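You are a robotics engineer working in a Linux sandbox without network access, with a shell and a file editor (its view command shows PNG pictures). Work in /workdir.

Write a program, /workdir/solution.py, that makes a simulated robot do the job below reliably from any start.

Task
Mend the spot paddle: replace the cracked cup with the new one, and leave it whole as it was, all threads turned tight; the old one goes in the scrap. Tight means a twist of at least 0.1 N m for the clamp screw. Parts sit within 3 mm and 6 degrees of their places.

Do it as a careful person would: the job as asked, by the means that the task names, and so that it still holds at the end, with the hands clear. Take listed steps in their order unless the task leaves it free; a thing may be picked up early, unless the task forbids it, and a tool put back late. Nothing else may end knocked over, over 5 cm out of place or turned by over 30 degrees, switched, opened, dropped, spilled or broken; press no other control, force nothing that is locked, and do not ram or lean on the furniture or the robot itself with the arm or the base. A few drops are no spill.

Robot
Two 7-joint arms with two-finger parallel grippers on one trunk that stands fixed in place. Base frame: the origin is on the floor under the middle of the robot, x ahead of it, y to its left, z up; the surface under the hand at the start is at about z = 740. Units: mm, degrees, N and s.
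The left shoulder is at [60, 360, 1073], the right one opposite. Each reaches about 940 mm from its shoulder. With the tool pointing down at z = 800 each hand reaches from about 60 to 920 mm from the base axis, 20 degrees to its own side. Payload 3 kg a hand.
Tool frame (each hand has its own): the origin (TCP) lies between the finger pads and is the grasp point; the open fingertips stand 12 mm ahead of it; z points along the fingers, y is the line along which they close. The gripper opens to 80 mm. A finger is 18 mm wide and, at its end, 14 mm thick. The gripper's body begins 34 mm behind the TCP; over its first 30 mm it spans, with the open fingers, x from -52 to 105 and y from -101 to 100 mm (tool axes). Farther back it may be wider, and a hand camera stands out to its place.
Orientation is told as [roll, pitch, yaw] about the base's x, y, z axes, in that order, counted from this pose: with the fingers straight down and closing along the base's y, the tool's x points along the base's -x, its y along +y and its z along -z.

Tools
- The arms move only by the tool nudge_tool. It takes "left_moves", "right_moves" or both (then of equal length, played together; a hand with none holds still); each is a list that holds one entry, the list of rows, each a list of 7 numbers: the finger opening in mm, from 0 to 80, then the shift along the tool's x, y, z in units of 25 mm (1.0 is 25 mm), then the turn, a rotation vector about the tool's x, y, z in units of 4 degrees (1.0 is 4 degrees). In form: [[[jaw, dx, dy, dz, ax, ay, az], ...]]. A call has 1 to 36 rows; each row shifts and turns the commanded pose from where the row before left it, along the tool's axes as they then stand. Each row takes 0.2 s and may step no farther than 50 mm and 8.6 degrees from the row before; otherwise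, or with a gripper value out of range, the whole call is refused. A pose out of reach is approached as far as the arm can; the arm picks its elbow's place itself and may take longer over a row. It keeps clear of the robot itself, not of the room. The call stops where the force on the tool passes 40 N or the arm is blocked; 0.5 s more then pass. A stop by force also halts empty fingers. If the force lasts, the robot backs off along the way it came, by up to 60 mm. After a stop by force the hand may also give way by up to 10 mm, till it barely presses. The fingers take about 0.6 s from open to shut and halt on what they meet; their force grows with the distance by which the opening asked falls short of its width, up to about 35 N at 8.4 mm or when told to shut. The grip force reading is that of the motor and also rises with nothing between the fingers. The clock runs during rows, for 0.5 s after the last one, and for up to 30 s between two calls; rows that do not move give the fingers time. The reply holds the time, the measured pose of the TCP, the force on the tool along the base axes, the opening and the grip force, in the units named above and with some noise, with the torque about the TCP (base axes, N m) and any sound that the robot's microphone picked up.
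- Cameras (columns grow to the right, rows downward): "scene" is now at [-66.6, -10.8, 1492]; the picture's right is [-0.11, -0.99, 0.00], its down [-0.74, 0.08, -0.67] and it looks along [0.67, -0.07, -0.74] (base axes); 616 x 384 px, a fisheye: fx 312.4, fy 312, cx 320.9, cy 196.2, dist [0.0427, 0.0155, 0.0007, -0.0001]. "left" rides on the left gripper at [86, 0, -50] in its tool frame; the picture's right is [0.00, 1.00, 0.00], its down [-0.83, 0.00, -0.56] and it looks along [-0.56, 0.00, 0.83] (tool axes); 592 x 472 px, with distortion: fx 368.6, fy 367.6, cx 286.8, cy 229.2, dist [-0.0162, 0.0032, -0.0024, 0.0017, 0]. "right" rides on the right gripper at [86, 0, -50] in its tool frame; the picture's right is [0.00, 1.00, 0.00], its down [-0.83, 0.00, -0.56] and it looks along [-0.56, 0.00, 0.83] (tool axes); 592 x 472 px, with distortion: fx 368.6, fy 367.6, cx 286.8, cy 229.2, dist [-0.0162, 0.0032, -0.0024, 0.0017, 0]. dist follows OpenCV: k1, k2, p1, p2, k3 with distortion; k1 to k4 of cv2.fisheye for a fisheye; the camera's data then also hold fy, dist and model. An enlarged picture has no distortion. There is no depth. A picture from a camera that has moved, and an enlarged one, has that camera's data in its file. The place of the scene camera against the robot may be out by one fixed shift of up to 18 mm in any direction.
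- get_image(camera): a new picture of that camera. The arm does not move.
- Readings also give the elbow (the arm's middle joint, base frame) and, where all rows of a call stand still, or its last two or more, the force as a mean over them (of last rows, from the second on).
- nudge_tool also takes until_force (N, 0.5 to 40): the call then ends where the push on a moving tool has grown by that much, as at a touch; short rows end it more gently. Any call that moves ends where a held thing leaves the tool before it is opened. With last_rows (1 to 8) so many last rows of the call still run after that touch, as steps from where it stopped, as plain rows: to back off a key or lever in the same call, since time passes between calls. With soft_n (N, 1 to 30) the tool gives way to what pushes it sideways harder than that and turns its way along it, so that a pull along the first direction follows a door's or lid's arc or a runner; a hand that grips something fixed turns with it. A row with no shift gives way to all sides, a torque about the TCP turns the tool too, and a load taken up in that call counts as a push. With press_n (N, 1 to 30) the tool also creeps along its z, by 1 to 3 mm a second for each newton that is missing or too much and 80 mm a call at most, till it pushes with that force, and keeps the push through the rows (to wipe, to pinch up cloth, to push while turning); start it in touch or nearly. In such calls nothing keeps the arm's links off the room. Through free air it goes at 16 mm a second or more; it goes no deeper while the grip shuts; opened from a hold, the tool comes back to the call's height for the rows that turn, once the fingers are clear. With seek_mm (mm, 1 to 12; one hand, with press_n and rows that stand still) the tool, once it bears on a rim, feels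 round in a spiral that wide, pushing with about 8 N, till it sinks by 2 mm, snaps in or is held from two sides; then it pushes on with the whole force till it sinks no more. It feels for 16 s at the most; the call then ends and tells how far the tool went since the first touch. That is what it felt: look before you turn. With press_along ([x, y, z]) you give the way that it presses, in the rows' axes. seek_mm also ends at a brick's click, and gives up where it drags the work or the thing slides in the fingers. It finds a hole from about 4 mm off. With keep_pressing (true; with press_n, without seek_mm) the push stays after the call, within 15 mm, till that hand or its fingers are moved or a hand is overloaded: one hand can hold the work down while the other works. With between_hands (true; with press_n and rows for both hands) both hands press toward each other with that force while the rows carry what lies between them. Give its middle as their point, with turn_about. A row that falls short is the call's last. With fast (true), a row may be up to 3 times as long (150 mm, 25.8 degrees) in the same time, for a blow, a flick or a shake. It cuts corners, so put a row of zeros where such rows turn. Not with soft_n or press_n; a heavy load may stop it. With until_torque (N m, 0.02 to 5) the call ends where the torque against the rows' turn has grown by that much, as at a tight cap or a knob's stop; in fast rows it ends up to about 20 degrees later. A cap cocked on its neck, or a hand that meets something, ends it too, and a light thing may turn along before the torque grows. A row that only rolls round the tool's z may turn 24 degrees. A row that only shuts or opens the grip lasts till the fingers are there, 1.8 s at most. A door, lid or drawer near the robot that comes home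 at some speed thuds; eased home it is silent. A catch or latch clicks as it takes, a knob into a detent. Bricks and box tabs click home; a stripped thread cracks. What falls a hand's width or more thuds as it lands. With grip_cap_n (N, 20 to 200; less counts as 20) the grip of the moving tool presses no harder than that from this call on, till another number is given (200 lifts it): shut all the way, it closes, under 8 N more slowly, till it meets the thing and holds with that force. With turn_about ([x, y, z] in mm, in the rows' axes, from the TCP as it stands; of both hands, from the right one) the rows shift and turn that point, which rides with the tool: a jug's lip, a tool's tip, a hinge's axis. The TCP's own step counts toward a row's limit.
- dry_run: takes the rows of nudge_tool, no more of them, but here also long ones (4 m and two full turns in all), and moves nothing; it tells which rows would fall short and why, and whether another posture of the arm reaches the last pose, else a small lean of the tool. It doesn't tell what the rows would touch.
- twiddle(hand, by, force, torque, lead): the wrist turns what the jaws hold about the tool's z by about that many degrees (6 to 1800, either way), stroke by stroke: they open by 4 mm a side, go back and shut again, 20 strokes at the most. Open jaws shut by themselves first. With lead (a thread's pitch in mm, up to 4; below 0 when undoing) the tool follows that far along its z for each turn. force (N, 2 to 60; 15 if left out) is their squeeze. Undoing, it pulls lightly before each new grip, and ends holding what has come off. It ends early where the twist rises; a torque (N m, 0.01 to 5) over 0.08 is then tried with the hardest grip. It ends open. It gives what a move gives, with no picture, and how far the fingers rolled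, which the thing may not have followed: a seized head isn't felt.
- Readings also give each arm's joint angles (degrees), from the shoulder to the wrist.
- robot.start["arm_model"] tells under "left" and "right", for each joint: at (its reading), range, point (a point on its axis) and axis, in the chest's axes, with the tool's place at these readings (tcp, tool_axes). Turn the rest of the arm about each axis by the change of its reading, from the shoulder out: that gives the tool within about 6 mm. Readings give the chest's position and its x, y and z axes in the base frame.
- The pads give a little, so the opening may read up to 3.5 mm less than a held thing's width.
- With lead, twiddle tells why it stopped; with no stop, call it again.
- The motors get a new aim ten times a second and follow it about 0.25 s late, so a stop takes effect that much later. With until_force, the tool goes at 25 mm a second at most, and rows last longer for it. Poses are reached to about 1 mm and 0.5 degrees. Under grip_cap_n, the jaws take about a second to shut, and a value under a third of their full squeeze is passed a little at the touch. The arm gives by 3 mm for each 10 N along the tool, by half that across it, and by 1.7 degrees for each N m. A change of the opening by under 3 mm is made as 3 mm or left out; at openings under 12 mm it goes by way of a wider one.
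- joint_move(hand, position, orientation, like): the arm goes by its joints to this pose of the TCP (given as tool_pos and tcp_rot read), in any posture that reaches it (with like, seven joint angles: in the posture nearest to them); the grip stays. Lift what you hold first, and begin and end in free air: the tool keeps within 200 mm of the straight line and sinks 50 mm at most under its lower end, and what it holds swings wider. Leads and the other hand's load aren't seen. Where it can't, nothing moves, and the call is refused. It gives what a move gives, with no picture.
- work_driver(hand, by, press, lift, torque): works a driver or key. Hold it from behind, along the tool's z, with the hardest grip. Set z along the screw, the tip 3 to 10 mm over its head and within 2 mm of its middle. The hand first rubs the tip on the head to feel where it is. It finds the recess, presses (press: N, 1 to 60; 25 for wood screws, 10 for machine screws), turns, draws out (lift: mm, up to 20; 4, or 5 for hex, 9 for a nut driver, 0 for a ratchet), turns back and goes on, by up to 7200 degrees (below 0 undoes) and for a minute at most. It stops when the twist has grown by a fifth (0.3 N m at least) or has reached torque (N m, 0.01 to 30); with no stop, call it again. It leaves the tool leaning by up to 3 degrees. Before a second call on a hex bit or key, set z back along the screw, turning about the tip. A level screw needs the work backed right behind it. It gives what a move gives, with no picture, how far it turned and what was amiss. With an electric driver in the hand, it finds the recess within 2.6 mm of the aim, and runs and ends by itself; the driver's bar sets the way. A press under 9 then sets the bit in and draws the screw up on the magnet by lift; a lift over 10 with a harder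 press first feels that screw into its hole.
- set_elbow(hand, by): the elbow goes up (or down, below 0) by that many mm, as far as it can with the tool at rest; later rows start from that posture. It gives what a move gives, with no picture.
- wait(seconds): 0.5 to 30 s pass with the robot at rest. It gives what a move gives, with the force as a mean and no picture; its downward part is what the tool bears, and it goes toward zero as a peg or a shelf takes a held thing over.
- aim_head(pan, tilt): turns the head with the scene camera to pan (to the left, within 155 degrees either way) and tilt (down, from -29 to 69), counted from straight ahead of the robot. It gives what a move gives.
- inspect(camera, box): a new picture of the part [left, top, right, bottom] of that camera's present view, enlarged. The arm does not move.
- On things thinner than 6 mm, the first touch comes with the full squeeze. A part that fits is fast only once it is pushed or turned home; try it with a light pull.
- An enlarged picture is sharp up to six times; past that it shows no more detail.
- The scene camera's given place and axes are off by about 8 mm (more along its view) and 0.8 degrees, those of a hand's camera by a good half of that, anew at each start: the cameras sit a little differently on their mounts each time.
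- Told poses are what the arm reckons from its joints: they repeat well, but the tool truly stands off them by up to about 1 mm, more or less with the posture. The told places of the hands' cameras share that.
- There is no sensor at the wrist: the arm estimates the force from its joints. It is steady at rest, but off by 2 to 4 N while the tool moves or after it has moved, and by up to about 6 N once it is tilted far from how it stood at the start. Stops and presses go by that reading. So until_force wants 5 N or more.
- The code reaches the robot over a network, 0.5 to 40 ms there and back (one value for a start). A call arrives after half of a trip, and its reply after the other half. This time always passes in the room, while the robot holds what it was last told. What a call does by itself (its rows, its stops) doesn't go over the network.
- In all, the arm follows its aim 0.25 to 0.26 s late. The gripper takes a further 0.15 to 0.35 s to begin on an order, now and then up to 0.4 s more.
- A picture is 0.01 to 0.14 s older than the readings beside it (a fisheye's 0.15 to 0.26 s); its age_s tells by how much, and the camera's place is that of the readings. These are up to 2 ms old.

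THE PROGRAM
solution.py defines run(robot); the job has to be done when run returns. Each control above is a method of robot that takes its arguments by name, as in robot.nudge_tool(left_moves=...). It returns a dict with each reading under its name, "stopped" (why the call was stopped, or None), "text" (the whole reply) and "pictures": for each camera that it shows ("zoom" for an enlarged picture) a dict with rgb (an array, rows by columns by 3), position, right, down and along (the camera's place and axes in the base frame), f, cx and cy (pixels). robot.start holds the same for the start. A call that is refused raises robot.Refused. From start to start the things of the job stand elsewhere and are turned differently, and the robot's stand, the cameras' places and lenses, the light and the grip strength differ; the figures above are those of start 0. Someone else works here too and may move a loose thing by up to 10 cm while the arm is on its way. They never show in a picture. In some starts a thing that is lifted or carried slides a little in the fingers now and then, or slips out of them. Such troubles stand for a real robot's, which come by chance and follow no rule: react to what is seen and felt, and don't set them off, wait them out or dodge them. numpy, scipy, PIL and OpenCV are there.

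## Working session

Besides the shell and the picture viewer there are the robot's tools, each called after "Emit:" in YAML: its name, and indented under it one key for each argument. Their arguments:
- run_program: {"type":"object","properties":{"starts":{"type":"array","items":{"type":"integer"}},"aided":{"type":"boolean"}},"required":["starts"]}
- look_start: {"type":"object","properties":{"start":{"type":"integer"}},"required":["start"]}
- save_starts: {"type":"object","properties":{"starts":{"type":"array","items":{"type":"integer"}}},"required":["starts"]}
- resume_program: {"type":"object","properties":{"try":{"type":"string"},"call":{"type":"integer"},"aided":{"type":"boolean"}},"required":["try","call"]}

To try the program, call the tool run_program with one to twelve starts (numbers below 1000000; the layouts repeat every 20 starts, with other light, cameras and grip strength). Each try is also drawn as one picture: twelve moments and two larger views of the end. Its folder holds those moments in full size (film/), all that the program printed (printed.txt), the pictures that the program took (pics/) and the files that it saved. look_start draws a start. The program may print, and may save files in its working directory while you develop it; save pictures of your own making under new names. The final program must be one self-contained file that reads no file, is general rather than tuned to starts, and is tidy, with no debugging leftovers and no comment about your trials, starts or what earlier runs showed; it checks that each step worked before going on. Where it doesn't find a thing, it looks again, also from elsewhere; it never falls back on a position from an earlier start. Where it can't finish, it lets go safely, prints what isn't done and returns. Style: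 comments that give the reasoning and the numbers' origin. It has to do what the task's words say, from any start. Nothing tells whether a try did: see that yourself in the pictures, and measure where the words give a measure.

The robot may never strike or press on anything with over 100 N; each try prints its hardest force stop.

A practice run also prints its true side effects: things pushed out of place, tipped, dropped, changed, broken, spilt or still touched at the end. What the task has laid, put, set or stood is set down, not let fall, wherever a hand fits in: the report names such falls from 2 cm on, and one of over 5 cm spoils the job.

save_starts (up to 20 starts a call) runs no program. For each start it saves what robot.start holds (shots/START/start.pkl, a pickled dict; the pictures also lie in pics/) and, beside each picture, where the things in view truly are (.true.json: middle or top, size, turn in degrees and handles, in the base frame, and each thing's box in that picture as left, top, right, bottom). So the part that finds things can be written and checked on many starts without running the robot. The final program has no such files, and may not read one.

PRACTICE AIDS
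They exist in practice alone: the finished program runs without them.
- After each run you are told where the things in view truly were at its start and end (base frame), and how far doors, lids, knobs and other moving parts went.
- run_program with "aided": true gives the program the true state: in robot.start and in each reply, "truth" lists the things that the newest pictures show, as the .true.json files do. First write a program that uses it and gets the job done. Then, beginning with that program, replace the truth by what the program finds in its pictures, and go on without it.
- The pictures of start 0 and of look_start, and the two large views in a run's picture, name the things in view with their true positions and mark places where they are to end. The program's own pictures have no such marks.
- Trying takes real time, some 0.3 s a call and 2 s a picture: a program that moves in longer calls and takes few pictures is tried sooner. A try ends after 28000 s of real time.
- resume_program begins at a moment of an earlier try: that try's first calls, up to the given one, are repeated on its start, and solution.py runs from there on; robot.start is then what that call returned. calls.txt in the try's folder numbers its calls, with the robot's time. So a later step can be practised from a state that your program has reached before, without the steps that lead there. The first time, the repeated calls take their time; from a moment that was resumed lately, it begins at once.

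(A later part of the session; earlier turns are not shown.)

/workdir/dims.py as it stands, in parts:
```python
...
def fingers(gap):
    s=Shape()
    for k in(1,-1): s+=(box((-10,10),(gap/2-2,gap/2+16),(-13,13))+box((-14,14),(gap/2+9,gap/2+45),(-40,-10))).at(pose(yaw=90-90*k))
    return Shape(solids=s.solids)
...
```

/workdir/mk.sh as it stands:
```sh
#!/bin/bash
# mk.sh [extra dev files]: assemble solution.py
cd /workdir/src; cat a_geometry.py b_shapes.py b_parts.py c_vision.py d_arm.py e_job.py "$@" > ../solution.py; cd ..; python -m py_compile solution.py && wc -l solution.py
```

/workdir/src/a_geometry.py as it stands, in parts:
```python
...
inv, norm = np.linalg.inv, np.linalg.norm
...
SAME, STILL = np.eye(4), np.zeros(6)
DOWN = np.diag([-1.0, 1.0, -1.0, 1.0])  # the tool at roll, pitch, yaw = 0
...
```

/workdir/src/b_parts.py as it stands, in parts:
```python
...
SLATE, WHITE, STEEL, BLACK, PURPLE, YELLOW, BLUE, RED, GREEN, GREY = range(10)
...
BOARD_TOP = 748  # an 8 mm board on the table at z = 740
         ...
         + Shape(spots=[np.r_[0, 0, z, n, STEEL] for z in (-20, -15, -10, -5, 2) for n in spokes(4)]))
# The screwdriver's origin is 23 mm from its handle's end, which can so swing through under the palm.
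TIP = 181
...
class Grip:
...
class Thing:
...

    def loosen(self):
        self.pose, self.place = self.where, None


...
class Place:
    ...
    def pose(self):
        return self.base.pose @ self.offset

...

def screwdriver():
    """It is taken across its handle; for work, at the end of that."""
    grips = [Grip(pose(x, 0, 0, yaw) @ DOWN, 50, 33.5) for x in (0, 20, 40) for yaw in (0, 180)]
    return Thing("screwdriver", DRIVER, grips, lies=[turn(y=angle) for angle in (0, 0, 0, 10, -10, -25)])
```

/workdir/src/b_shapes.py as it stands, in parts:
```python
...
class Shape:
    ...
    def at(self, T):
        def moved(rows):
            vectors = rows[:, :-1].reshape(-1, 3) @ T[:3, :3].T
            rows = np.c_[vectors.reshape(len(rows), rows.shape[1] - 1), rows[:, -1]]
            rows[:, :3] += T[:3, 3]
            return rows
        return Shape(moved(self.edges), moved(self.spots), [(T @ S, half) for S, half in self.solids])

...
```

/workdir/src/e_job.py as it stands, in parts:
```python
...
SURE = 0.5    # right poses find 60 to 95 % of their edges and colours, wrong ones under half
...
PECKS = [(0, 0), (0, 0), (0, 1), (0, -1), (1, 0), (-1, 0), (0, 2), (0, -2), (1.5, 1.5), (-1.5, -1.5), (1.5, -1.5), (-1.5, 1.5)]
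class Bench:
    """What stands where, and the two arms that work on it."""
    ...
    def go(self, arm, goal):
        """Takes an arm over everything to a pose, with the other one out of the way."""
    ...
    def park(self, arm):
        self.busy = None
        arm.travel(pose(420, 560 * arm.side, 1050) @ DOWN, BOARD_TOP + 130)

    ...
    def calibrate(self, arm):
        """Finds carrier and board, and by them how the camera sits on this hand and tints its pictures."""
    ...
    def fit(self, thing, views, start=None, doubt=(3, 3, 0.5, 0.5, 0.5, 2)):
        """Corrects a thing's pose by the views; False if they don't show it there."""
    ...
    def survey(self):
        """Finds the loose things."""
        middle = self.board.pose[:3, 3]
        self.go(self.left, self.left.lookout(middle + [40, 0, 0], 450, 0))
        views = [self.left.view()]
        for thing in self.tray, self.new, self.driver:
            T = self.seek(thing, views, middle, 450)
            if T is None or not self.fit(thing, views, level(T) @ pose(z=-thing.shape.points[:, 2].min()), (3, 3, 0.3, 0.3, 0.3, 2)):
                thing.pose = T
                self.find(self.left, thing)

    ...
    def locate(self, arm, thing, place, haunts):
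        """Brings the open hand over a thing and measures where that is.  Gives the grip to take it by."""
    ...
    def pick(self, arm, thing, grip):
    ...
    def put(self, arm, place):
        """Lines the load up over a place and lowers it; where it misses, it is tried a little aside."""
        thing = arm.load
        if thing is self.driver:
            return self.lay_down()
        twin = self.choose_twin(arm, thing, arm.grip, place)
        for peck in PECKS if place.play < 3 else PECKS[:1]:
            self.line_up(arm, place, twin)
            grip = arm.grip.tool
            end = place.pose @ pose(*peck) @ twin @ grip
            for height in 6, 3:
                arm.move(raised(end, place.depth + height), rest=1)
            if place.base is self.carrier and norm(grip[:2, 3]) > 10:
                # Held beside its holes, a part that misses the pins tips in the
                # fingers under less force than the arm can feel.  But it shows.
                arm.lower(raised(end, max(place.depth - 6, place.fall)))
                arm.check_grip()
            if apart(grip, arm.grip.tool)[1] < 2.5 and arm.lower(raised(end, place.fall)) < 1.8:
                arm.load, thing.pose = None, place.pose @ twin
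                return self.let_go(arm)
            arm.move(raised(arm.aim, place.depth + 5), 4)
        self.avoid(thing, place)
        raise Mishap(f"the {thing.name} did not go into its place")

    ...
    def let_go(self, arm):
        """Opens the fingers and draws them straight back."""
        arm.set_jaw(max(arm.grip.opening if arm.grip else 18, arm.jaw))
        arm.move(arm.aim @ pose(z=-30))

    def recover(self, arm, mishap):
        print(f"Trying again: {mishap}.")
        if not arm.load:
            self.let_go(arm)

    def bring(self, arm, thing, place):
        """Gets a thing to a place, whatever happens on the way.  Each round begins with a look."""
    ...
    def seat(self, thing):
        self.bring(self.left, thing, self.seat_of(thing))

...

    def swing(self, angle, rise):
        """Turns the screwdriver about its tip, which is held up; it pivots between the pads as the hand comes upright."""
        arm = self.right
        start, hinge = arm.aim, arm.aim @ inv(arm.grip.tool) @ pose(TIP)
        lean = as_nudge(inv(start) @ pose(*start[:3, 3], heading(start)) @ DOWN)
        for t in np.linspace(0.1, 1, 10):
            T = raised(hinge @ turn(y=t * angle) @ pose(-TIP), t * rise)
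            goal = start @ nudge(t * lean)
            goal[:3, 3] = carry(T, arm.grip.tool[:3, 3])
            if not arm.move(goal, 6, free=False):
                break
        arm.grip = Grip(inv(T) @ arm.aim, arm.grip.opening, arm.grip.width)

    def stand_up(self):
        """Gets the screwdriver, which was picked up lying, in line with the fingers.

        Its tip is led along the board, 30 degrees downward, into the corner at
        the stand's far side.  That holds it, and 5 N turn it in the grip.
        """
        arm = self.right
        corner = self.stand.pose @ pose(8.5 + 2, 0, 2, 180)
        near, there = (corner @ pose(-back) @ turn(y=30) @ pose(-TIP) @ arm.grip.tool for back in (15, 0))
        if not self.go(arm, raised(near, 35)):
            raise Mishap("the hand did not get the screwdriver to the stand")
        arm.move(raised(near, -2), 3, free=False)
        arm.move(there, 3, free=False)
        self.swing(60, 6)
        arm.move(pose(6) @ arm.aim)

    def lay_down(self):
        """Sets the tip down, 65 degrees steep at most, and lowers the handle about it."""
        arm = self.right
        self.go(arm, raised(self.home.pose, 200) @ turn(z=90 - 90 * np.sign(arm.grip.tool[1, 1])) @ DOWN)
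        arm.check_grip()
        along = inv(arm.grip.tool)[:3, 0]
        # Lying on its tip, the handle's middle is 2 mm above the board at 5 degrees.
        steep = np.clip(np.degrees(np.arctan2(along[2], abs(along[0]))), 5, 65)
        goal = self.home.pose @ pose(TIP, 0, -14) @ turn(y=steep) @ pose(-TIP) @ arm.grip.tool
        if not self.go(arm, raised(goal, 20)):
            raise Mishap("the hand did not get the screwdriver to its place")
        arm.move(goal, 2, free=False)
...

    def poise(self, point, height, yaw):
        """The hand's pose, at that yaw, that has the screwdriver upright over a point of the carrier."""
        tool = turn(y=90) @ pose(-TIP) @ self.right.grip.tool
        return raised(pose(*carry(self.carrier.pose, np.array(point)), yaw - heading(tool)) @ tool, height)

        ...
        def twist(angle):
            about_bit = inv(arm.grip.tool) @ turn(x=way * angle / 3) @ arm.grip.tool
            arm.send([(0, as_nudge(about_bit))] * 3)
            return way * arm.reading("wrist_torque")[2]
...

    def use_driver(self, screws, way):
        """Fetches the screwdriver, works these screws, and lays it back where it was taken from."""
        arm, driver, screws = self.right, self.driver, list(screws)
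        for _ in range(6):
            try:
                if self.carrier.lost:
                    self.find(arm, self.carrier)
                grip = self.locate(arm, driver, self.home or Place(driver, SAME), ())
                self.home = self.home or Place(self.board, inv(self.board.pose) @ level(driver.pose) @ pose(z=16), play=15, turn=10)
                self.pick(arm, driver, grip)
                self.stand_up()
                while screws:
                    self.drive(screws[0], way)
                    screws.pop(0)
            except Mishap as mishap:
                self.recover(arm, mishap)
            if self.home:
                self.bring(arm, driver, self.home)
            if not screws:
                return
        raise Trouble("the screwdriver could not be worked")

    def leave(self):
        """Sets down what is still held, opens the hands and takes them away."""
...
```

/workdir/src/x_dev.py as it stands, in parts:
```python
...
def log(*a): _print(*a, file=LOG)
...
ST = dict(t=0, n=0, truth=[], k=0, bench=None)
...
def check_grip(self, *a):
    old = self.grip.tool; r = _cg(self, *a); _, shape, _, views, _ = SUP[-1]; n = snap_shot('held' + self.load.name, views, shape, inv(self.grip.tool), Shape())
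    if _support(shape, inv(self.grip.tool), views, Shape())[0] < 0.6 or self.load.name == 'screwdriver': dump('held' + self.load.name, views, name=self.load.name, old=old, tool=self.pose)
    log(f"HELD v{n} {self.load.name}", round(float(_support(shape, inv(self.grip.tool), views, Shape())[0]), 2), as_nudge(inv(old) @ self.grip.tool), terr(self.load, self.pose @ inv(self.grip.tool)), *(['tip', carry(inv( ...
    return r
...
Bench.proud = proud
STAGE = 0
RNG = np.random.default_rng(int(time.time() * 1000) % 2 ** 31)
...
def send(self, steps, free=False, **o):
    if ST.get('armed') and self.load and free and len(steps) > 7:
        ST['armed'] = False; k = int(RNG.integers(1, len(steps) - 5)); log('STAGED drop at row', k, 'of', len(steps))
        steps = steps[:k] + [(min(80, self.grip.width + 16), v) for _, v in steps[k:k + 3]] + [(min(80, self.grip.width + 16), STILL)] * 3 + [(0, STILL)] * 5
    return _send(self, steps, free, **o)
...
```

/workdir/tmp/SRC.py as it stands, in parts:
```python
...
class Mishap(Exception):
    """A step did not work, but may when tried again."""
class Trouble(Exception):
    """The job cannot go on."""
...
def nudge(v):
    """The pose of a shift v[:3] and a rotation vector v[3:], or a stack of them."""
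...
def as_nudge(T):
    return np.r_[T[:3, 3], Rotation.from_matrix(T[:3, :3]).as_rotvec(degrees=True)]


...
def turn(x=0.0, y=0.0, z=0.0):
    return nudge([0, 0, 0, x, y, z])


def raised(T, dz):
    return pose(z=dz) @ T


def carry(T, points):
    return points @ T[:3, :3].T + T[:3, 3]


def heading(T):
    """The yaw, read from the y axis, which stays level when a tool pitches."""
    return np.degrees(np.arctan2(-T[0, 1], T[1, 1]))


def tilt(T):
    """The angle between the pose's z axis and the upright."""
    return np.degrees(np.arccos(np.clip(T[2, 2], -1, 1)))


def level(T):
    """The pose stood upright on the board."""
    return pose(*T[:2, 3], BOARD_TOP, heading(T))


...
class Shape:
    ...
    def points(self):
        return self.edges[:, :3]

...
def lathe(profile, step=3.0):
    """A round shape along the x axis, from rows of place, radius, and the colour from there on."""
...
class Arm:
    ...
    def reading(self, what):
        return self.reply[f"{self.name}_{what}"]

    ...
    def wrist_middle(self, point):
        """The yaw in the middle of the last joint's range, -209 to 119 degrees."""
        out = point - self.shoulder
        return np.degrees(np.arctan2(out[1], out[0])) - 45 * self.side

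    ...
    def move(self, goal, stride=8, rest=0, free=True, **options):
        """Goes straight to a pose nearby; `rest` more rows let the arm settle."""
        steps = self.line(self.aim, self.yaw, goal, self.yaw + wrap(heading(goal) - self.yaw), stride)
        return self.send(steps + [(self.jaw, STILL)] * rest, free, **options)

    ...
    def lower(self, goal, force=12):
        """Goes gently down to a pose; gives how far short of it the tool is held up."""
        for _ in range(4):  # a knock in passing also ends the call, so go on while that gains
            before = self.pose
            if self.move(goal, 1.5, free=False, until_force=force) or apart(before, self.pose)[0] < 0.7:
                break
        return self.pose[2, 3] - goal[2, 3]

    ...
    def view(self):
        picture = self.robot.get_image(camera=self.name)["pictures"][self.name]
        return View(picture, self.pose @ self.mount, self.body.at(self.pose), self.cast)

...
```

View /workdir/tmp/m.png

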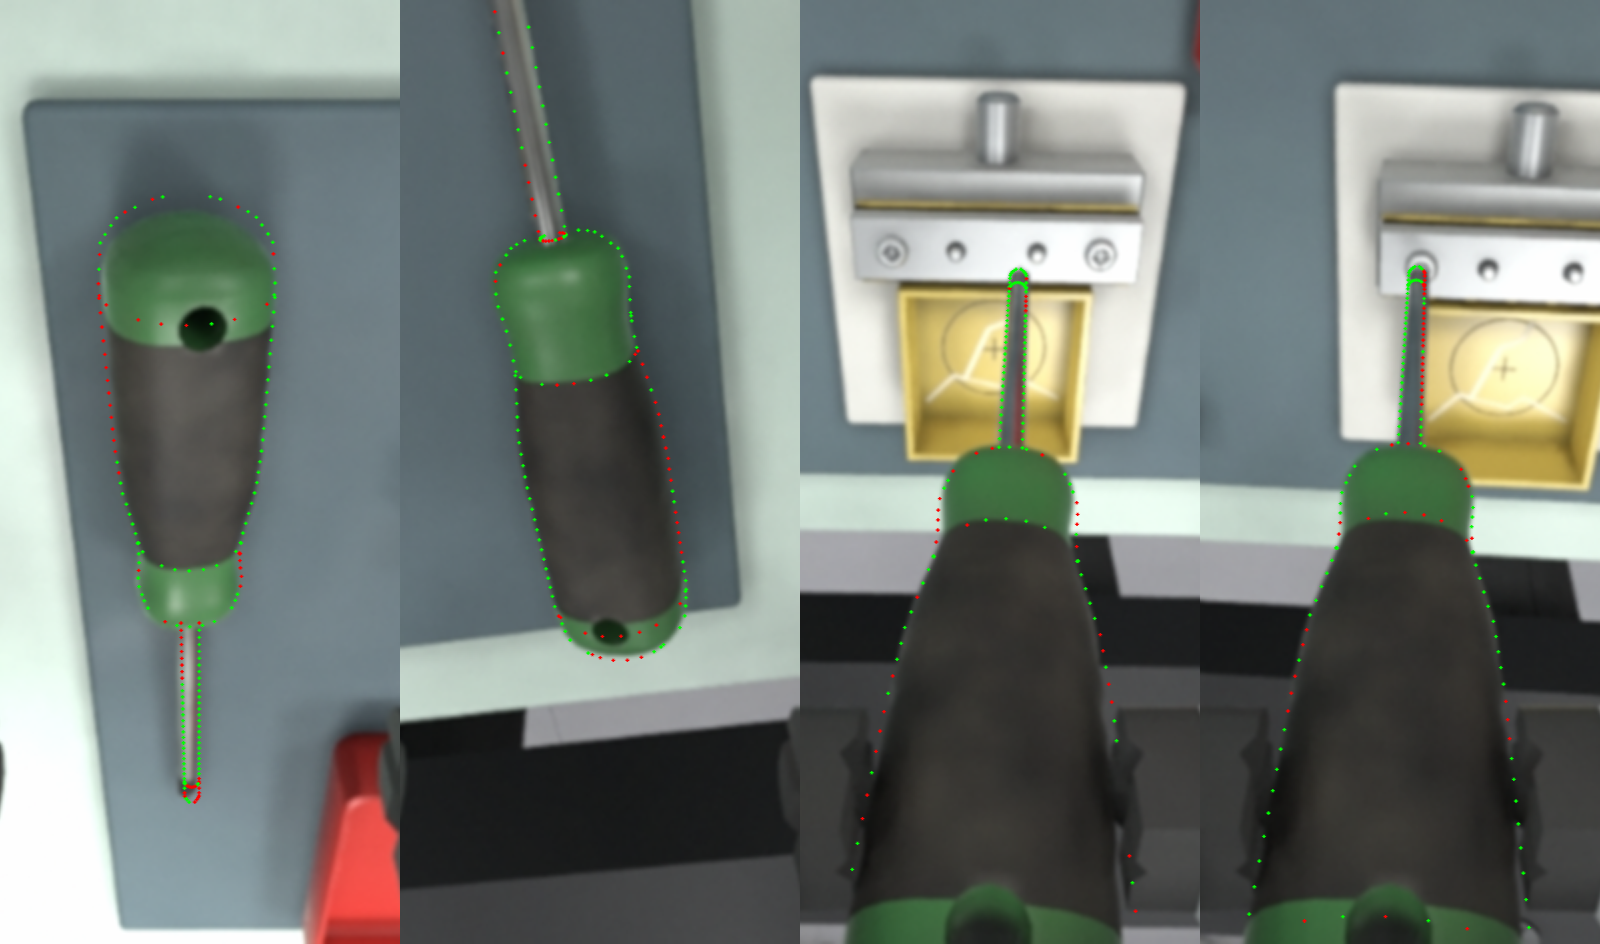

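```bash
cd /workdir && python - <<'EOF'
import re
p='src/b_parts.py'; s=open(p).read()
a=s.index("# The screwdriver's origin is 23"); b=s.index("TRAY = ")
s=s[:a]+'''# The screwdriver's origin is as far from its handle's end as can swing through under the palm.
TIP = 172
BLADE = [(71, 2.9, STEEL), (158, 2.9, BLACK), (167, 2.9, BLACK), (TIP, 0.8, BLACK)]
DRIVER = lathe([(-34, 3, GREEN), (-32.5, 9, GREEN), (-30, 13.2, GREEN), (-26.5, 15.7, GREEN), (-18.5, 16.6, GREY), (18, 16.1, GREY),
                (30, 15.3, GREY), (46, 12.5, GREEN), (53, 12.3, GREEN), (61, 13, GREEN), (66, 12, GREEN), (69.5, 9, GREEN), *BLADE])
'''+s[b:]
a=s.index("def screwdriver():")
s=s[:a]+'''def screwdriver():
    """It lies with its tip 2.3 degrees down, and is taken across its handle; for work, at its origin."""
    grips = [Grip(pose(x, 0, 4, yaw) @ DOWN, 50, width) for x, width in ((0, 33), (20, 32.5), (35, 31)) for yaw in (0, 180)]
    return Thing("screwdriver", DRIVER, grips, lies=[turn(y=angle) for angle in (2.3, 2.3, 2.3, 10, -10, -25)])
'''
s=s.replace('''    def loosen(self):''','''    def lying(self, T):
        """The pose that it has at that spot of the board when it lies as usual."""
        return raised(level(T) @ self.lies[0], -self.shape.at(self.lies[0]).points[:, 2].min())

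    def loosen(self):''')
open(p,'w').write(s)
p='src/e_job.py'; s=open(p).read()
s=s.replace("level(T) @ pose(z=-thing.shape.points[:, 2].min()), (3, 3, 0.3, 0.3, 0.3, 2))","thing.lying(T), (3, 3, 0.3, 0.3, 0.3, 2))")
a=s.index("    def swing(self"); b=s.index("    def poise(")
s=s[:a]+'''    def swing(self, angle, rise):
        """Turns the screwdriver about its tip, which is held up; it pivots between the pads as the hand comes upright."""
        arm = self.right
        start, hinge = arm.aim, arm.aim @ inv(arm.grip.tool) @ pose(TIP)
        lean = as_nudge(inv(start) @ pose(*start[:3, 3], heading(start)) @ DOWN)
        for t in np.linspace(0.1, 1, 10):
            T = raised(hinge @ turn(y=t * angle) @ pose(-TIP), t * rise)
            goal = start @ nudge(t * lean)
            goal[:3, 3] = carry(T, arm.grip.tool[:3, 3] * [1, 1, 1 - t])
            if not arm.move(goal, 6, free=False):
                break
        arm.grip = Grip(inv(T) @ arm.aim, arm.grip.opening, arm.grip.width)

    def stand_up(self):
        """Gets the screwdriver, which was picked up lying, in line with the fingers.

        Its tip is led along the board, 30 degrees downward, into the corner at
        the stand's far side.  That holds it, and 5 N turn it in the grip.
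        """
        arm = self.right
        corner = self.stand.pose @ pose(8.5 + 2, 0, 2, 180)
        near, there = (corner @ pose(-back) @ turn(y=30) @ pose(-TIP) @ arm.grip.tool for back in (15, 0))
        if not self.go(arm, raised(near, 35)):
            raise Mishap("the hand did not get the screwdriver to the stand")
        arm.move(raised(near, -2), 3, free=False)
        arm.move(there, 3, free=False)
        self.swing(60, 6)
        arm.move(pose(6) @ arm.aim)

    def lay_down(self):
        """Sets the tip down, 65 degrees steep at most, and lowers the handle about it, the last bit by feel."""
        arm = self.right
        home = level(self.home.pose)
        upright = turn(z=90 - 90 * np.sign(arm.grip.tool[1, 1])) @ DOWN
        self.go(arm, raised(home, 220) @ upright)
        arm.check_grip()
        along = inv(arm.grip.tool)[:3, 0]
        steep = np.clip(np.degrees(np.arctan2(along[2], abs(along[0]))), 11, 65)
        goal = home @ pose(TIP, 0, 2) @ turn(y=steep) @ pose(-TIP) @ arm.grip.tool
        if not self.go(arm, raised(goal, 20)):
            raise Mishap("the hand did not get the screwdriver to its place")
        arm.move(goal, 2, free=False)
        self.swing(11 - steep, 0)
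        arm.lower(raised(arm.aim, BOARD_TOP + 12 + 2.5 - arm.aim[2, 3]))
        arm.load, self.driver.pose = None, self.home.pose
        self.let_go(arm)

'''+s[b:]
s=s.replace("inv(self.board.pose) @ level(driver.pose) @ pose(z=16), play=15","inv(self.board.pose) @ driver.lying(driver.pose), play=15")
open(p,'w').write(s)
EOF
cat > src/y_pivot.py <<'EOF'

def tru(b, tag):
    arm = b.right; b.robot.get_image(camera='right'); t = [t for t in ST['truth'] if 'screwdriver' in t['name']]
    if t: _print(tag, carry(inv(arm.pose), np.array(t[0]['centre'], float)), t[0]['tilt'], 'gap', arm.gap, 'model', carry(inv(arm.grip.tool), np.array([70, 0, 0])), 'tip', carry(inv(arm.grip.tool), np.array([TIP, 0, 0])))
def _run(robot):
    b = Bench(robot); b.park(b.left); b.calibrate(b.right); arm, d = b.right, b.driver
    d.pose = d.lying(b.board.pose @ pose(-120, -258))
    for x, z in (0, 4), (0, 0), (-4, 4), (3, 5), (0, 7):
        try:
            d.grips = [Grip(pose(x, 0, z) @ DOWN, 50, 33)]
            grip = b.locate(arm, d, b.home or Place(d, SAME), ())
            b.home = b.home or Place(b.board, inv(b.board.pose) @ d.lying(d.pose), play=15, turn=10)
            b.pick(arm, d, grip); tru(b, f'{x} {z} picked')
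            b.stand_up(); b.go(arm, raised(arm.aim, 60)); arm.check_grip(); tru(b, '   up')
        except Mishap as m: b.recover(arm, m)
        b.bring(arm, d, b.home)
    b.leave()
EOF
./mk.sh x_dev.py y_pivot.py
```

```text
1590 solution.py
```

Emit:
run_program:
  starts: [200,203]
  aided: true

```text
start 200: the program ran to its end; ended at 353 s after 231 calls; force stops 0; side effects: none; picture: runs/040_start200/film.png
truly, at the start (base frame, mm): new cup middle [595.0, 250.0, 765.0], turned -90.0 degrees; rubber pad strip middle [455.0, 50.0, 794.0], turned -90.0 degrees; clamp bar middle [455.0, 50.0, 801.0], turned -90.0 degrees; screw cover middle [455.0, 50.0, 813.0], turned -90.0 degrees; cracked cup middle [414.0, 50.0, 783.0], turned -90.0 degrees; scrap top [575.0, -90.0, 752.0], turned -90.0 degrees; red scrap tray middle [575.0, -90.0, 760.0], turned -90.0 degrees; cross screwdriver middle [435.0, -208.0, 763.0], turned 0.0 degrees; paddle carrier middle [427.0, 50.0, 780.0], turned -90.0 degrees; spot paddle board middle [485.0, 50.0, 756.0], turned -90.0 degrees; spot paddle leaflet middle [786.0, 60.0, 873.0], turned -86.0 degrees
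truly, at the end (base frame, mm): new cup middle [594.0, 250.0, 765.0], turned -90.0 degrees; rubber pad strip middle [455.0, 50.0, 794.0], turned -90.0 degrees; clamp bar middle [455.0, 50.0, 801.0], turned -90.0 degrees; screw cover middle [455.0, 50.0, 813.0], turned -90.0 degrees; cracked cup middle [414.0, 50.0, 783.0], turned -90.0 degrees; scrap top [575.0, -90.0, 752.0], turned -90.0 degrees; sponge middle [640.0, 820.0, 820.0]
[32s #19] Trying again: the screwdriver slipped out of the fingers.
0 0 picked [-67.5  -1.1  -4. ] 22 gap 32.4 model [-70.1   0.    0.2] tip [-172.1    0.     0.2]
   up [-0.1 -0.1 68.8] 84 gap 32.0 model [ 2.3 -0.1 70.7] tip [ -3.1  -0.4 172.6]
-4 4 picked [-76.2   0.2   2.2] 0 gap 32.4 model [-73.8   0.    4.2] tip [-175.8    0.     3.7]
   up [-6.  -0.7 77. ] 86 gap 31.2 model [-0.9 -0.  75.8] tip [ -2.4  -0.4 177.8]
3 5 picked [-69.    1.3   3.2] 0 gap 32.4 model [-66.9   0.    4.9] tip [-168.9    0.     4.5]
   up [-1.6 -0.5 75.7] 84 gap 31.6 model [ 2.5 -0.1 75. ] tip [ -3.   -0.4 176.9]
0 7 picked [-71.9   0.8   5.2] 3 gap 32.0 model [-69.8   0.    6.6] tip [-171.8    0.     6.2]
   up [-1.6 -1.1 77.7] 84 gap 31.2 model [ 3.3 -0.4 76.5] tip [  0.8  -1.4 178.5]
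cpu 11

start 203: the program ran to its end; ended at 175 s after 128 calls; force stops 0; side effects: none; picture: runs/040_start203/film.png
truly, at the start (base frame, mm): new cup middle [523.0, 139.0, 765.0], turned -83.0 degrees; clamp bar middle [405.0, 0.0, 801.0], turned -90.0 degrees; screw cover middle [405.0, 0.0, 813.0], turned -90.0 degrees; cracked cup middle [364.0, 0.0, 783.0], turned -90.0 degrees; scrap top [525.0, -140.0, 752.0], turned -90.0 degrees; red scrap tray middle [525.0, -140.0, 760.0], turned -90.0 degrees; cross screwdriver middle [385.0, -258.0, 763.0], turned 0.0 degrees; spot paddle leaflet middle [745.0, -25.0, 873.0], turned -85.0 degrees; spot paddle board middle [435.0, 0.0, 756.0], turned -90.0 degrees; paddle carrier middle [377.0, 0.0, 780.0], turned -90.0 degrees
truly, at the end (base frame, mm): new cup middle [523.0, 139.0, 765.0], turned -83.0 degrees; rubber pad strip middle [405.0, 0.0, 794.0], turned -90.0 degrees; clamp bar middle [405.0, 0.0, 801.0], turned -90.0 degrees; screw cover middle [405.0, 0.0, 813.0], turned -90.0 degrees; cracked cup middle [364.0, 0.0, 783.0], turned -90.0 degrees; scrap top [525.0, -140.0, 752.0], turned -90.0 degrees; sponge middle [590.0, 770.0, 820.0]; cross screwdriver middle [244.0, -254.0, 753.0], turned 19.0 degrees; disinfectant spray middle [580.0, 917.0, 917.0], turned 0.0 degrees
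truly, parts that move: disinfectant spray trigger turns from 0 (shut) to 22 (open) degrees: -0 at the start, -0 to -0 on the way, -0 at the end
0 4 picked [-71.9  -0.2   2.7] 0 gap 32.3 model [-69.4   0.    4.8] tip [-171.4    0.     4.7]
   up [-1.7 -0.6 80.2] 85 gap 31.4 model [ 2.3  0.  79. ] tip [ -2.4  -0.3 180.9]
[66s #39] Trying again: the screwdriver slipped out of the fingers.
[106s #72] Trying again: the hand did not get to the screwdriver.
[113s #78] Trying again: the hand did not get to the screwdriver.
[120s #84] Trying again: the hand did not get to the screwdriver.
[127s #90] Trying again: the hand did not get to the screwdriver.
[134s #96] Trying again: the hand did not get to the screwdriver.
[141s #102] Trying again: the hand did not get to the screwdriver.
[151s #110] Trying again: the hand did not get to the screwdriver.
[162s #118] Trying again: the hand did not get to the screwdriver.
[173s #126] Trying again: the hand did not get to the screwdriver.
ome)
    ~~~~~~~^^^^^^^^^^^^^^^^
  File "solution.py", line 1566, in bring
    def bring(self, *a): ST['fresh'] = True; return _bring(self, *a)
                                                    ~~~~~~^^^^^^^^^^
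  File "solution.py", line 1545, in g
    log(f"> {name}", *[x.name if hasattr(x, 'name') else f"{x.base.name} {as_nudge(x.offset)}" if isinstance(x, Place) else as_nudge(x.tool) if isinstance(x, Grip) else x for x in a if not isinstance(x, list)]); return f(self, *a, **k)
                                                                                                                                                                                                                           ~^^^^^^^^^^^^^^^
  File "solution.py", line 1206, in bring
    raise Trouble(f"the {thing.name} could not be put in its place")
<run_path>.Trouble: the screwdriver could not be put in its place

cpu 6
```

```bash
cd /workdir && grep -B12 -A3 -m1 "slipped" runs/040_start200/log.txt | cut -c1-200 | sed 's/  */ /g'; echo; grep -B24 -A32 -m1 "slipped" runs/040_start203/log.txt | cut -c1-200 | sed 's/  */ /g'
```

```text
 8 14.6 r [474.2, 52.2, 903.1] [0.2, -0.1, 176.8] F[-1.4, -0.7, -1.4] T0.02 [] gap 80.0 j7 -113.6 
 10 21.4 r [366.7, -208.3, 813.7] [0.2, 2.2, 0.0] F[-2.1, -0.2, 1.1] T0.05 [] gap 50.0 j7 27.6 
FIT v1 screwdriver True 0.70 0.79 at [ 363.8 -207.9 764.5 0. 2.2 -0.4] moved [-1.6 0.4 -0.3 0. -0.1 -0.4] ERR [-2.7 -0.4 -1.1] yaw 89.6 tilt 2/0
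> pick right screwdriver [ 0. 0. 4. 0. 180. 0.]
 12 22.9 r [364.0, -208.5, 784.5] [0.1, 2.2, -0.5] F[-0.5, 0.7, -0.2] T0.17 [] gap 50.0 j7 37.8 
 13 25.4 r [364.1, -207.5, 771.2] [0.2, 2.2, -0.4] F[-0.9, 0.5, 1.1] T0.11 [] gap 50.0 j7 42.6 
 14 26.3 r [364.7, -208.2, 769.2] [0.2, 2.2, -0.5] F[-1.2, 1.6, 1.5] T0.02 [] gap 50.0 j7 42.8 
 15 27.9 r [364.4, -207.8, 769.3] [0.2, 2.2, -0.5] F[-1.5, 1.0, 0.8] T0.04 [] gap 32.4 j7 42.8 
 16 28.8 r [364.2, -208.3, 777.6] [0.2, 2.3, -0.6] F[-1.2, 1.2, -0.8] T-0.25 [] gap 32.4 j7 40.9 
 17 29.7 r [363.9, -208.4, 787.1] [0.2, 2.2, -0.5] F[-0.2, 0.8, -0.9] T-0.24 [] gap 32.4 j7 38.7 
 18 30.4 r [362.5, -208.0, 791.0] [-0.1, 2.2, -0.8] F[-2.7, -0.3, 1.5] T-0.22 [] gap 0.0 j7 38.3 row 1 (right hand): the held thing left the tool; the commanded pose i 
 19 31.9 r [363.0, -208.4, 791.1] [-0.2, 2.3, -0.8] F[-6.9, -0.7, 12.2] T-0.23 [] gap 0.0 j7 38.2 
!! Trying again: the screwdriver slipped out of the fingers.
 20 33.7 r [363.0, -208.7, 790.5] [-0.3, 2.4, -0.8] F[-0.4, 0.5, -0.3] T-0.21 [] gap 50.0 j7 38.3 
 21 35.0 r [364.2, -208.4, 817.6] [0.1, 1.9, -0.7] F[-1.1, -0.8, 0.0] T-0.24 [] gap 50.0 j7 28.0 
> bring right screwdriver board [-121.6 -257.6 16.9 0. 2.3 -0.4]

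 18 31.0 r [313.8, -258.4, 796.5] [0.1, 2.1, -0.4] F[-0.4, -0.1, -1.4] T0.04 [] gap 32.3 j7 -16.2 
 19 31.9 r [313.2, -257.4, 805.3] [0.2, 2.1, -0.3] F[1.0, 1.0, -1.4] T-0.04 [] gap 32.3 j7 -10.1 
> stand_up
 21 39.5 r [535.8, -158.2, 875.6] [-0.2, 30.0, 179.7] F[-1.5, 0.3, 0.8] T0.02 [] gap 32.3 j7 -118.2 
 22 42.6 r [536.2, -157.9, 839.5] [-0.2, 29.7, 179.7] F[2.1, -0.4, 5.3] T0.03 [] gap 32.3 j7 -115.7 
 23 44.3 r [521.6, -157.7, 840.3] [-0.1, 30.2, 179.8] F[1.6, -0.9, 1.4] T0.12 [] gap 32.3 j7 -115.3 
 24 45.4 r [513.1, -157.9, 856.1] [-0.1, 27.6, 179.5] F[4.0, 3.0, -1.2] T-0.39 [] gap 32.0 j7 -116.3 
 25 46.6 r [500.6, -157.8, 868.9] [0.1, 24.4, 180.0] F[3.4, 1.4, 0.6] T-0.11 [] gap 31.7 j7 -118.2 
 26 47.7 r [489.1, -157.5, 881.8] [0.1, 21.6, -179.6] F[3.2, -0.8, -0.6] T-0.03 [] gap 31.4 j7 -121.2 
 27 48.9 r [475.6, -158.1, 893.1] [0.3, 18.9, -179.4] F[4.0, 0.0, 0.2] T0.04 [] gap 31.4 j7 -123.1 
 28 50.0 r [460.0, -158.4, 903.4] [0.3, 15.9, -179.8] F[4.5, -0.9, 1.8] T0.15 [] gap 31.4 j7 -124.6 
 29 51.1 r [443.8, -157.6, 911.5] [0.2, 12.7, -179.6] F[3.8, 0.2, 0.1] T0.03 [] gap 31.4 j7 -126.2 
 30 52.2 r [427.7, -158.3, 917.4] [0.2, 9.6, -179.8] F[3.3, 0.1, -0.6] T0.08 [] gap 31.4 j7 -127.0 
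 31 53.3 r [410.7, -158.0, 922.6] [0.2, 6.8, -180.0] F[3.1, 0.4, -0.8] T0.08 [] gap 31.4 j7 -126.9 
 32 54.4 r [393.3, -157.8, 925.9] [0.2, 3.9, -179.9] F[3.7, 1.1, 0.1] T0.34 [] gap 31.4 j7 -127.9 
 33 55.5 r [375.4, -157.8, 927.0] [0.0, 0.8, -179.8] F[3.0, 1.1, -0.3] T0.05 [] gap 31.4 j7 -128.5 
 34 56.2 r [380.5, -158.2, 927.8] [0.1, 0.0, -179.8] F[-0.2, 1.2, 0.1] T0.09 [] gap 31.4 j7 -129.8 
 35 58.8 r [380.6, -158.6, 987.2] [0.0, 0.1, -179.8] F[0.0, 0.4, -0.8] T0.15 [] gap 31.4 j7 -128.5 
HELD v2 screwdriver 0.82 [-5.8 -0.3 -9.4 -0.2 2.6 0. ] ERR [ 4.1 -0.6 2.7] yaw -85.8 tilt 87/85 tip [ -2.4 -0.3 180.9] grasp [5.4 0.3 9.1]
> bring right screwdriver board [-121.1 -257.9 16.8 0. 2.3 -0.4]
> put right board [-121.1 -257.9 16.8 0. 2.3 -0.4]
> lay_down
 38 64.5 r [316.8, -252.8, 1008.7] [0.1, -0.2, 8.2] F[0.4, 2.1, 0.8] T0.1 [] gap 0.0 j7 42.8 row 24 (right hand): the held thing left the tool; the commanded pose 
 39 66.0 r [316.9, -252.9, 1008.7] [0.0, -0.2, 8.3] F[0.2, 1.6, 0.6] T0.1 [] gap 0.0 j7 42.7 
!! Trying again: the screwdriver slipped out of the fingers.
 40 67.0 r [316.9, -252.9, 1008.7] [0.0, -0.2, 8.3] F[0.2, 1.6, 0.6] T0.11 [] gap 49.9 j7 42.7 
 41 68.4 r [316.5, -253.0, 1039.0] [0.1, -0.3, 8.3] F[-1.4, 0.7, -2.3] T0.09 [] gap 49.9 j7 42.7 
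> find right screwdriver
 42 69.5 r [276.3, -242.0, 963.6] [0.0, -0.1, -9.6] F[0.6, 0.0, 2.2] T0.02 [] gap 49.9 j7 80.4 
 43 71.0 r [276.1, -242.4, 1004.0] [0.0, -0.1, -9.6] F[0.1, 0.0, 0.4] T-0.09 [] gap 49.9 j7 80.0 
 44 71.8 r [268.0, -239.8, 971.8] [0.0, -0.1, -13.1] F[-0.9, 1.5, 0.9] T0.2 [] gap 49.9 j7 86.3 
 45 73.3 r [268.3, -240.5, 1011.6] [0.0, -0.1, -12.9] F[-0.7, 0.4, -1.1] T0.0 [] gap 49.9 j7 86.2 
 47 75.0 r [281.0, -271.1, 974.2] [0.2, 0.1, 23.9] F[-0.8, 1.8, 1.3] T-0.1 [] gap 49.9 j7 43.5 
 48 76.5 r [280.3, -271.0, 1015.1] [0.1, 0.1, 23.8] F[-0.6, 0.8, -1.3] T0.19 [] gap 49.9 j7 44.1 
 49 77.8 r [288.2, -289.6, 972.4] [-0.1, 0.0, 46.5] F[-1.3, 0.0, 2.3] T0.23 [] gap 49.9 j7 15.3 
 50 79.3 r [287.8, -289.7, 1012.9] [-0.1, 0.0, 46.4] F[-1.1, 0.1, -1.2] T0.05 [] gap 49.9 j7 15.7 
 52 83.0 r [367.1, -277.9, 931.4] [0.2, -0.1, 152.5] F[-1.0, 0.7, 1.4] T0.2 [] gap 49.9 j7 -87.7 
SEEK v3 screwdriver (array([ 175.2, -277.7, 754.8, 4.2, 2. , 16.8]), [0.76, 0.87], 'ERR [-3.2 -3.8 0.2] yaw 87.7 tilt 5/79') 1.1
 54 86.8 r [327.4, -271.2, 901.5] [0.1, -0.1, 154.9] F[0.0, 0.2, 0.0] T0.08 [] gap 49.9 j7 -99.8 
 55 88.3 r [327.0, -271.2, 942.2] [0.1, -0.1, 155.0] F[0.2, 0.4, -0.9] T0.08 [] gap 49.9 j7 -101.4 
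 56 89.0 r [310.7, -268.5, 928.8] [0.1, -0.1, 156.0] F[0.9, 0.3, 2.3] T0.16 [] gap 49.9 j7 -98.4 
 57 90.5 r [310.6, -268.8, 969.1] [0.1, -0.1, 156.0] F[-1.2, 1.1, 0.0] T0.09 [] gap 49.9 j7 -99.6 
 59 91.5 r [299.6, -268.7, 948.4] [0.1, -0.2, 142.9] F[0.0, -0.2, 1.7] T0.05 [] gap 49.9 j7 -82.3 
 60 93.0 r [299.6, -268.5, 989.3] [0.0, -0.1, 143.0] F[-0.6, 0.9, -0.9] T0.21 [] gap 49.9 j7 -83.0 
 61 94.1 r [287.1, -267.5, 964.9] [0.0, -0.2, 127.7] F[-0.2, -0.2, 0.9] T0.08 [] gap 49.9 j7 -62.8 
 62 95.6 r [286.9, -268.1, 1005.4] [0.0, -0.2, 127.7] F[0.0, -0.3, -0.6] T0.17 [] gap 49.9 j7 -62.8 
 64 96.9 r [277.5, -266.5, 975.0] [0.0, -0.1, 102.3] F[-0.8, 0.3, 2.3] T0.11 [] gap 49.9 j7 -34.3 
 65 98.4 r [276.7, -266.1, 1015.1] [0.0, 0.0, 102.4] F[0.9, 1.5, -1.2] T0.06 [] gap 49.9 j7 -33.8 
 66 99.8 r [266.3, -263.7, 982.3] [0.1, -0.2, 74.8] F[-1.2, 1.9, 0.5] T0.15 [] gap 49.9 j7 -2.7 
 67 101.3 r [265.9, -263.9, 1023.3] [0.1, -0.2, 74.8] F[-0.4, -0.5, -0.6] T0.24 [] gap 49.9 j7 -5.7 
FIT v4 screwdriver True 0.82 0.83 at [ 174.7 -276.5 751.5 4.4 0.2 15.6] moved [ 241.1 -2.2 -150.7 -1.9 -87.1 9.3] ERR [-3.3 -4. -1.1] yaw 86.6 tilt 4/79
 69 102.8 r [254.4, -266.0, 997.9] [0.1, -0.1, 67.1] F[-0.9, 0.0, -0.4] T0.02 [] gap 49.9 j7 6.4 
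 70 104.3 r [254.2, -266.0, 1038.2] [0.1, -0.1, 67.2] F[-0.9, 0.7, -1.0] T0.03 [] gap 49.9 j7 3.1 
 71 105.0 r [248.9, -266.6, 1027.2] [0.1, 0.0, 63.4] F[-0.2, 0.5, 1.1] T0.15 [] gap 49.9 j7 6.1 
 72 106.5 r [248.6, -266.7, 1067.6] [0.1, -0.1, 63.5] F[-1.2, -0.8, 0.8] T0.06 [] gap 49.9 j7 7.0 
!! Trying again: the hand did not get to the screwdriver.
 73 107.2 r [248.5, -266.6, 1067.4] [0.1, 0.0, 63.5] F[-1.2, -0.8, 0.9] T0.06 [] gap 49.9 j7 7.0 
```

View /workdir/runs/040_start203/film.png

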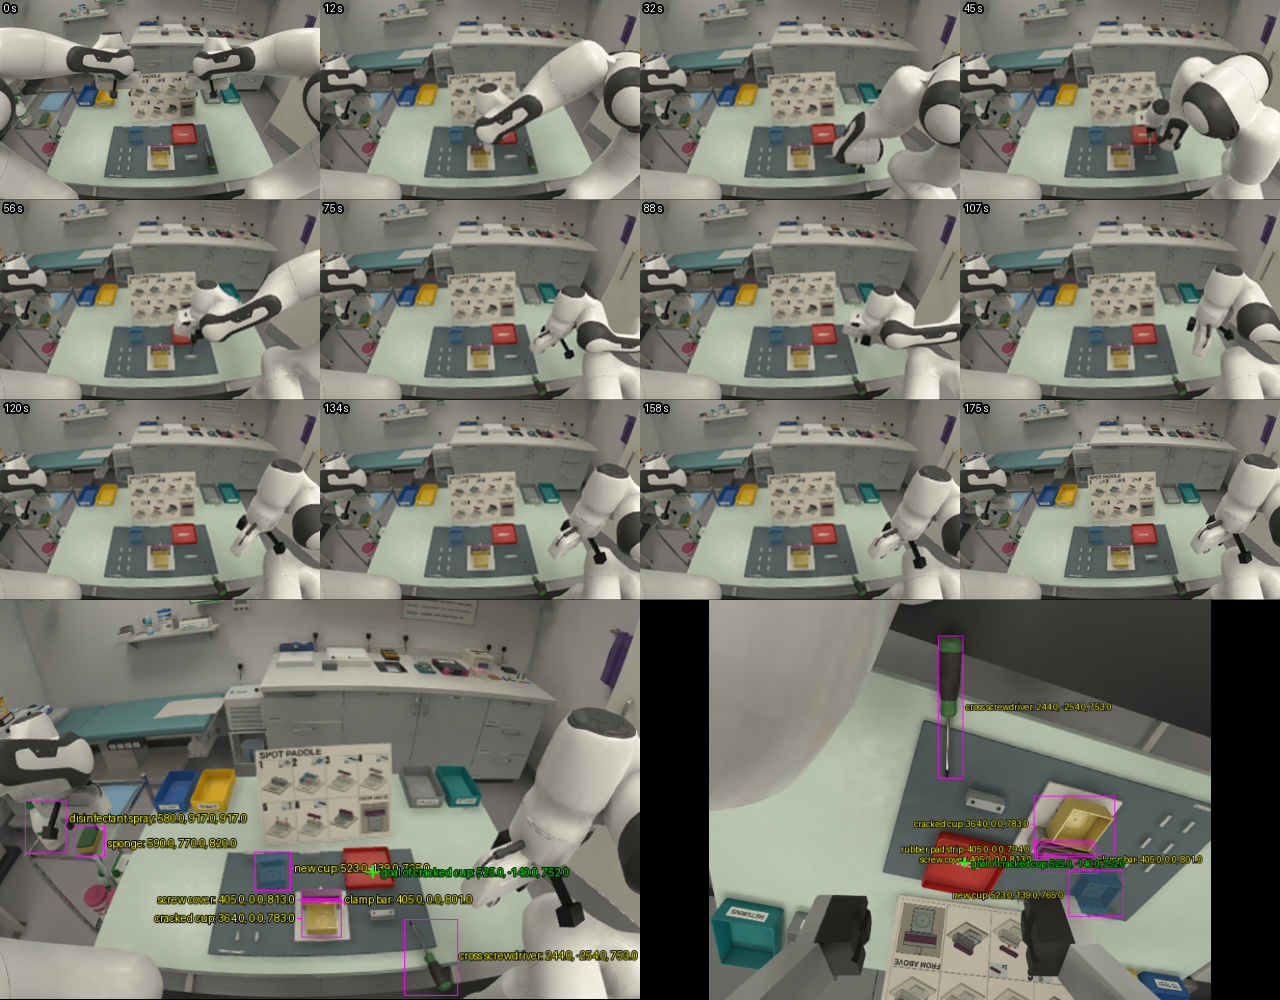

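```bash
cd /workdir && python - <<'EOF'
p='src/b_parts.py'; s=open(p).read()
s=s.replace("Grip(pose(x, 0, 4, yaw) @ DOWN, 50, width) for x, width in ((0, 33), (20, 32.5), (35, 31))","Grip(pose(x, 0, 0, yaw) @ DOWN, 50, width) for x, width in ((2, 33), (20, 32.5), (35, 31))")
open(p,'w').write(s)
p='src/e_job.py'; s=open(p).read()
a=s.index("    def swing(self"); b=s.index("    def use_driver(")
s=s[:a]+'''    def swing(self, arm, angle, rise):
        """Turns the screwdriver about its tip, which is held up; it pivots between the pads as the hand comes upright."""
        start, hinge = arm.aim, arm.aim @ inv(arm.grip.tool) @ pose(TIP)
        lean = as_nudge(inv(start) @ pose(*start[:3, 3], heading(start)) @ DOWN)
        for t in np.linspace(0.1, 1, 10):
            T = raised(hinge @ turn(y=t * angle) @ pose(-TIP), t * rise)
            goal = start @ nudge(t * lean)
            goal[:3, 3] = carry(T, arm.grip.tool[:3, 3] * [1, 1, 1 - t])
            if not arm.move(goal, 6, free=False):
                break
        arm.grip = Grip(inv(T) @ arm.aim, arm.grip.opening, arm.grip.width)

    def stand_up(self, arm):
        """Gets the screwdriver, which was picked up lying, in line with the fingers.

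        Its tip is led along the board, 30 degrees downward, into the corner at
        the stand's far side.  That holds it, and 5 N turn it in the grip.
        """
        def aslant(back):
            return self.stand.pose @ pose(8.5 + 2 + back, 0, 2, 180) @ turn(y=30) @ pose(-TIP) @ arm.grip.tool
        if not self.go(arm, raised(aslant(15), 35)):
            raise Mishap("the hand did not get the screwdriver to the stand")
        arm.move(raised(aslant(15), -2), 3, free=False)
        arm.move(aslant(0), 3, free=False)
        self.swing(arm, 60, 6)
        arm.move(pose(6) @ arm.aim)

    def lay_down(self, arm):
        """Sets the tip down, 65 degrees steep at most, and lowers the handle about it, the last 20 mm by feel."""
        along = inv(arm.grip.tool)[:3, 0]
        steep = np.clip(np.degrees(np.arctan2(along[2], abs(along[0]))), 11, 65)
        aslant = level(self.home.pose) @ pose(TIP, 0, 2) @ turn(y=steep) @ pose(-TIP)
        if not self.go(arm, raised(aslant @ arm.grip.tool, 25)):
            raise Mishap("the hand did not get the screwdriver to its place")
        arm.check_grip()
        arm.move(aslant @ arm.grip.tool, 2, free=False)
        self.swing(arm, 11 - steep, 0)
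        arm.lower(raised(arm.aim, self.home.pose[2, 3] - 2 - arm.aim[2, 3]))
        arm.load, self.driver.pose = None, self.home.pose
        self.let_go(arm)

    def poise(self, point, height, yaw):
        """The hand's pose, at that yaw, that has the screwdriver upright over a point of the carrier."""
        tool = turn(y=90) @ pose(-TIP) @ self.right.grip.tool
        return raised(pose(*carry(self.carrier.pose, np.array(point)), yaw - heading(tool)) @ tool, height)

    def gauge(self, yaw):
        """One picture doesn't tell how far the tip stands out, so that is felt on the middle of the bar."""
        arm, bar = self.right, (0, 0, 58)
        self.go(arm, self.poise(bar, 25, yaw))
        if arm.check_grip() < SURE or tilt(self.poise(bar, 0, yaw)) < 165:
            raise Mishap("the screwdriver is not in line with the fingers")
        if not self.fit(self.carrier, [arm.view()]):
            self.carrier.lost = True
            raise Mishap("the carrier is not where it was")
        arm.move(self.poise(bar, 12, yaw))
        longer = arm.lower(self.poise(bar, -12, yaw)) - 12
        arm.grip.tool = pose(-longer) @ arm.grip.tool
        arm.move(self.poise(bar, 12, yaw), 4)

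    def strain(self, angle):
        """Turns the bit on by an angle, and eases it back by 3 degrees, which is within its play.

        Gives the twist that this relieves: the wrist's estimate drifts too much to be read by itself.
        """
        arm, way, twists = self.right, np.sign(angle), []
        for by in angle + 3 * way, -3 * way:
            about_bit = inv(arm.grip.tool) @ turn(x=by / 3) @ arm.grip.tool
            arm.send([(0, as_nudge(about_bit))] * 3)
            twists.append(arm.reading("wrist_torque")[2])
        return twists[0] - twists[1]

    def drive(self, screw, way):
        """Tightens a screw to 0.25 N m or a little more, or (way -1) breaks it loose.

        The bit drops into the cross within 90 degrees, and 40 more from the
        seat make that twist.  The threads bear three times as much.
        """
        arm = self.right
        yaw = arm.wrist_middle(self.carrier.pose[:3, 3]) + 90 * way
        for peck in PECKS:
            self.gauge(yaw)
            head = screw.seat[:3, 3] + [*peck, 4]
            self.go(arm, self.poise(head, 7, yaw))
            if arm.check_grip(lathe(BLADE), [[1, 0.5, 0.1, 0.5, 1, 0.1]]) < SURE:
                continue
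            self.fit(self.carrier, [arm.view()], doubt=(0.6, 0.6, 0.2, 0.1, 0.1, 0.4))
            arm.move(self.poise(head, 3, yaw), rest=1)
            # The cross is 3 mm deep, and 3 mm more press with 10 N.
            arm.move(self.poise(head, -6, yaw), 1, free=False)
            # A single reading is good to 0.1 N m only, so three more have to bear it out.
            tight = any(self.strain(12 * way) > 0.25 and np.mean([self.strain(way) for _ in range(3)]) > 0.25 for _ in range(15))
            arm.move(raised(arm.aim, 20), 3)
            if tight or way < 0:
                return
        raise Trouble(f"the {screw.name} did not get tight")

'''+s[b:]
s=s.replace("self.stand_up()","self.stand_up(arm)").replace("return self.lay_down()","return self.lay_down(arm)")
open(p,'w').write(s)
p='src/x_dev.py'; s=open(p).read()
s=s.replace("STAGE = 0","""_strain = Bench.strain
def strain(self, a):
    r = _strain(self, a); log('STRAIN', a, round(r, 2), [t['yaw'] for t in ST['truth'] if t['name'] == 'clamp screw']); return r
Bench.strain = strain
STAGE = 0""")
open(p,'w').write(s)
EOF
cat > src/y_pivot.py <<'EOF'

def tru(b, tag):
    arm = b.right; b.robot.get_image(camera='right'); t = [t for t in ST['truth'] if 'screwdriver' in t['name']]
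    if t: log('TRU', tag, carry(inv(arm.pose), np.array(t[0]['centre'], float)), t[0]['tilt'], 'gap', arm.gap, 'model', carry(inv(arm.grip.tool), np.array([70, 0, 0])), 'tip', carry(inv(arm.grip.tool), np.array([TIP, 0, 0])))
def _run(robot):
    b = Bench(robot); b.park(b.left); b.calibrate(b.right); arm, d = b.right, b.driver
    d.pose = d.lying(b.board.pose @ pose(-120, -258))
    for k in range(3):
        try:
            grip = b.locate(arm, d, b.home or Place(d, SAME), ())
            b.home = b.home or Place(b.board, inv(b.board.pose) @ d.lying(d.pose), play=15, turn=10)
            b.pick(arm, d, grip); tru(b, f'picked')
            b.stand_up(arm); tru(b, '   up')
            b.go(arm, b.poise((0, 0, 58), 40, 180)); arm.check_grip(); tru(b, '   over')
            if k == 0:
                for _ in range(10): b.strain(12)
                for _ in range(6): b.strain(1)
                tru(b, '   twisted')
        except Mishap as m: b.recover(arm, m)
        b.bring(arm, d, b.home)
    b.leave()
EOF
./mk.sh x_dev.py y_pivot.py; for f in runs/033_*; do echo $f $(grep -c slipped $f/log.txt) $(grep HELD $f/log.txt | awk -F'[][]' '{split($2,a," "); m=0; for(i in a) if (a[i]>m||-a[i]>m) m=(a[i]>0?a[i]:-a[i]); if (m>2) c++} END{print c+0}'); done
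```

```text
1599 solution.py
runs/033_start160 0 2
runs/033_start161 3 2
runs/033_start162 0 0
runs/033_start163 0 0
runs/033_start164 0 2
runs/033_start165 0 0
runs/033_start166 0 2
runs/033_start167 0 1
runs/033_start168 0 0
runs/033_start169 0 1
runs/033_start172 0 1
runs/033_start178 2 1
```

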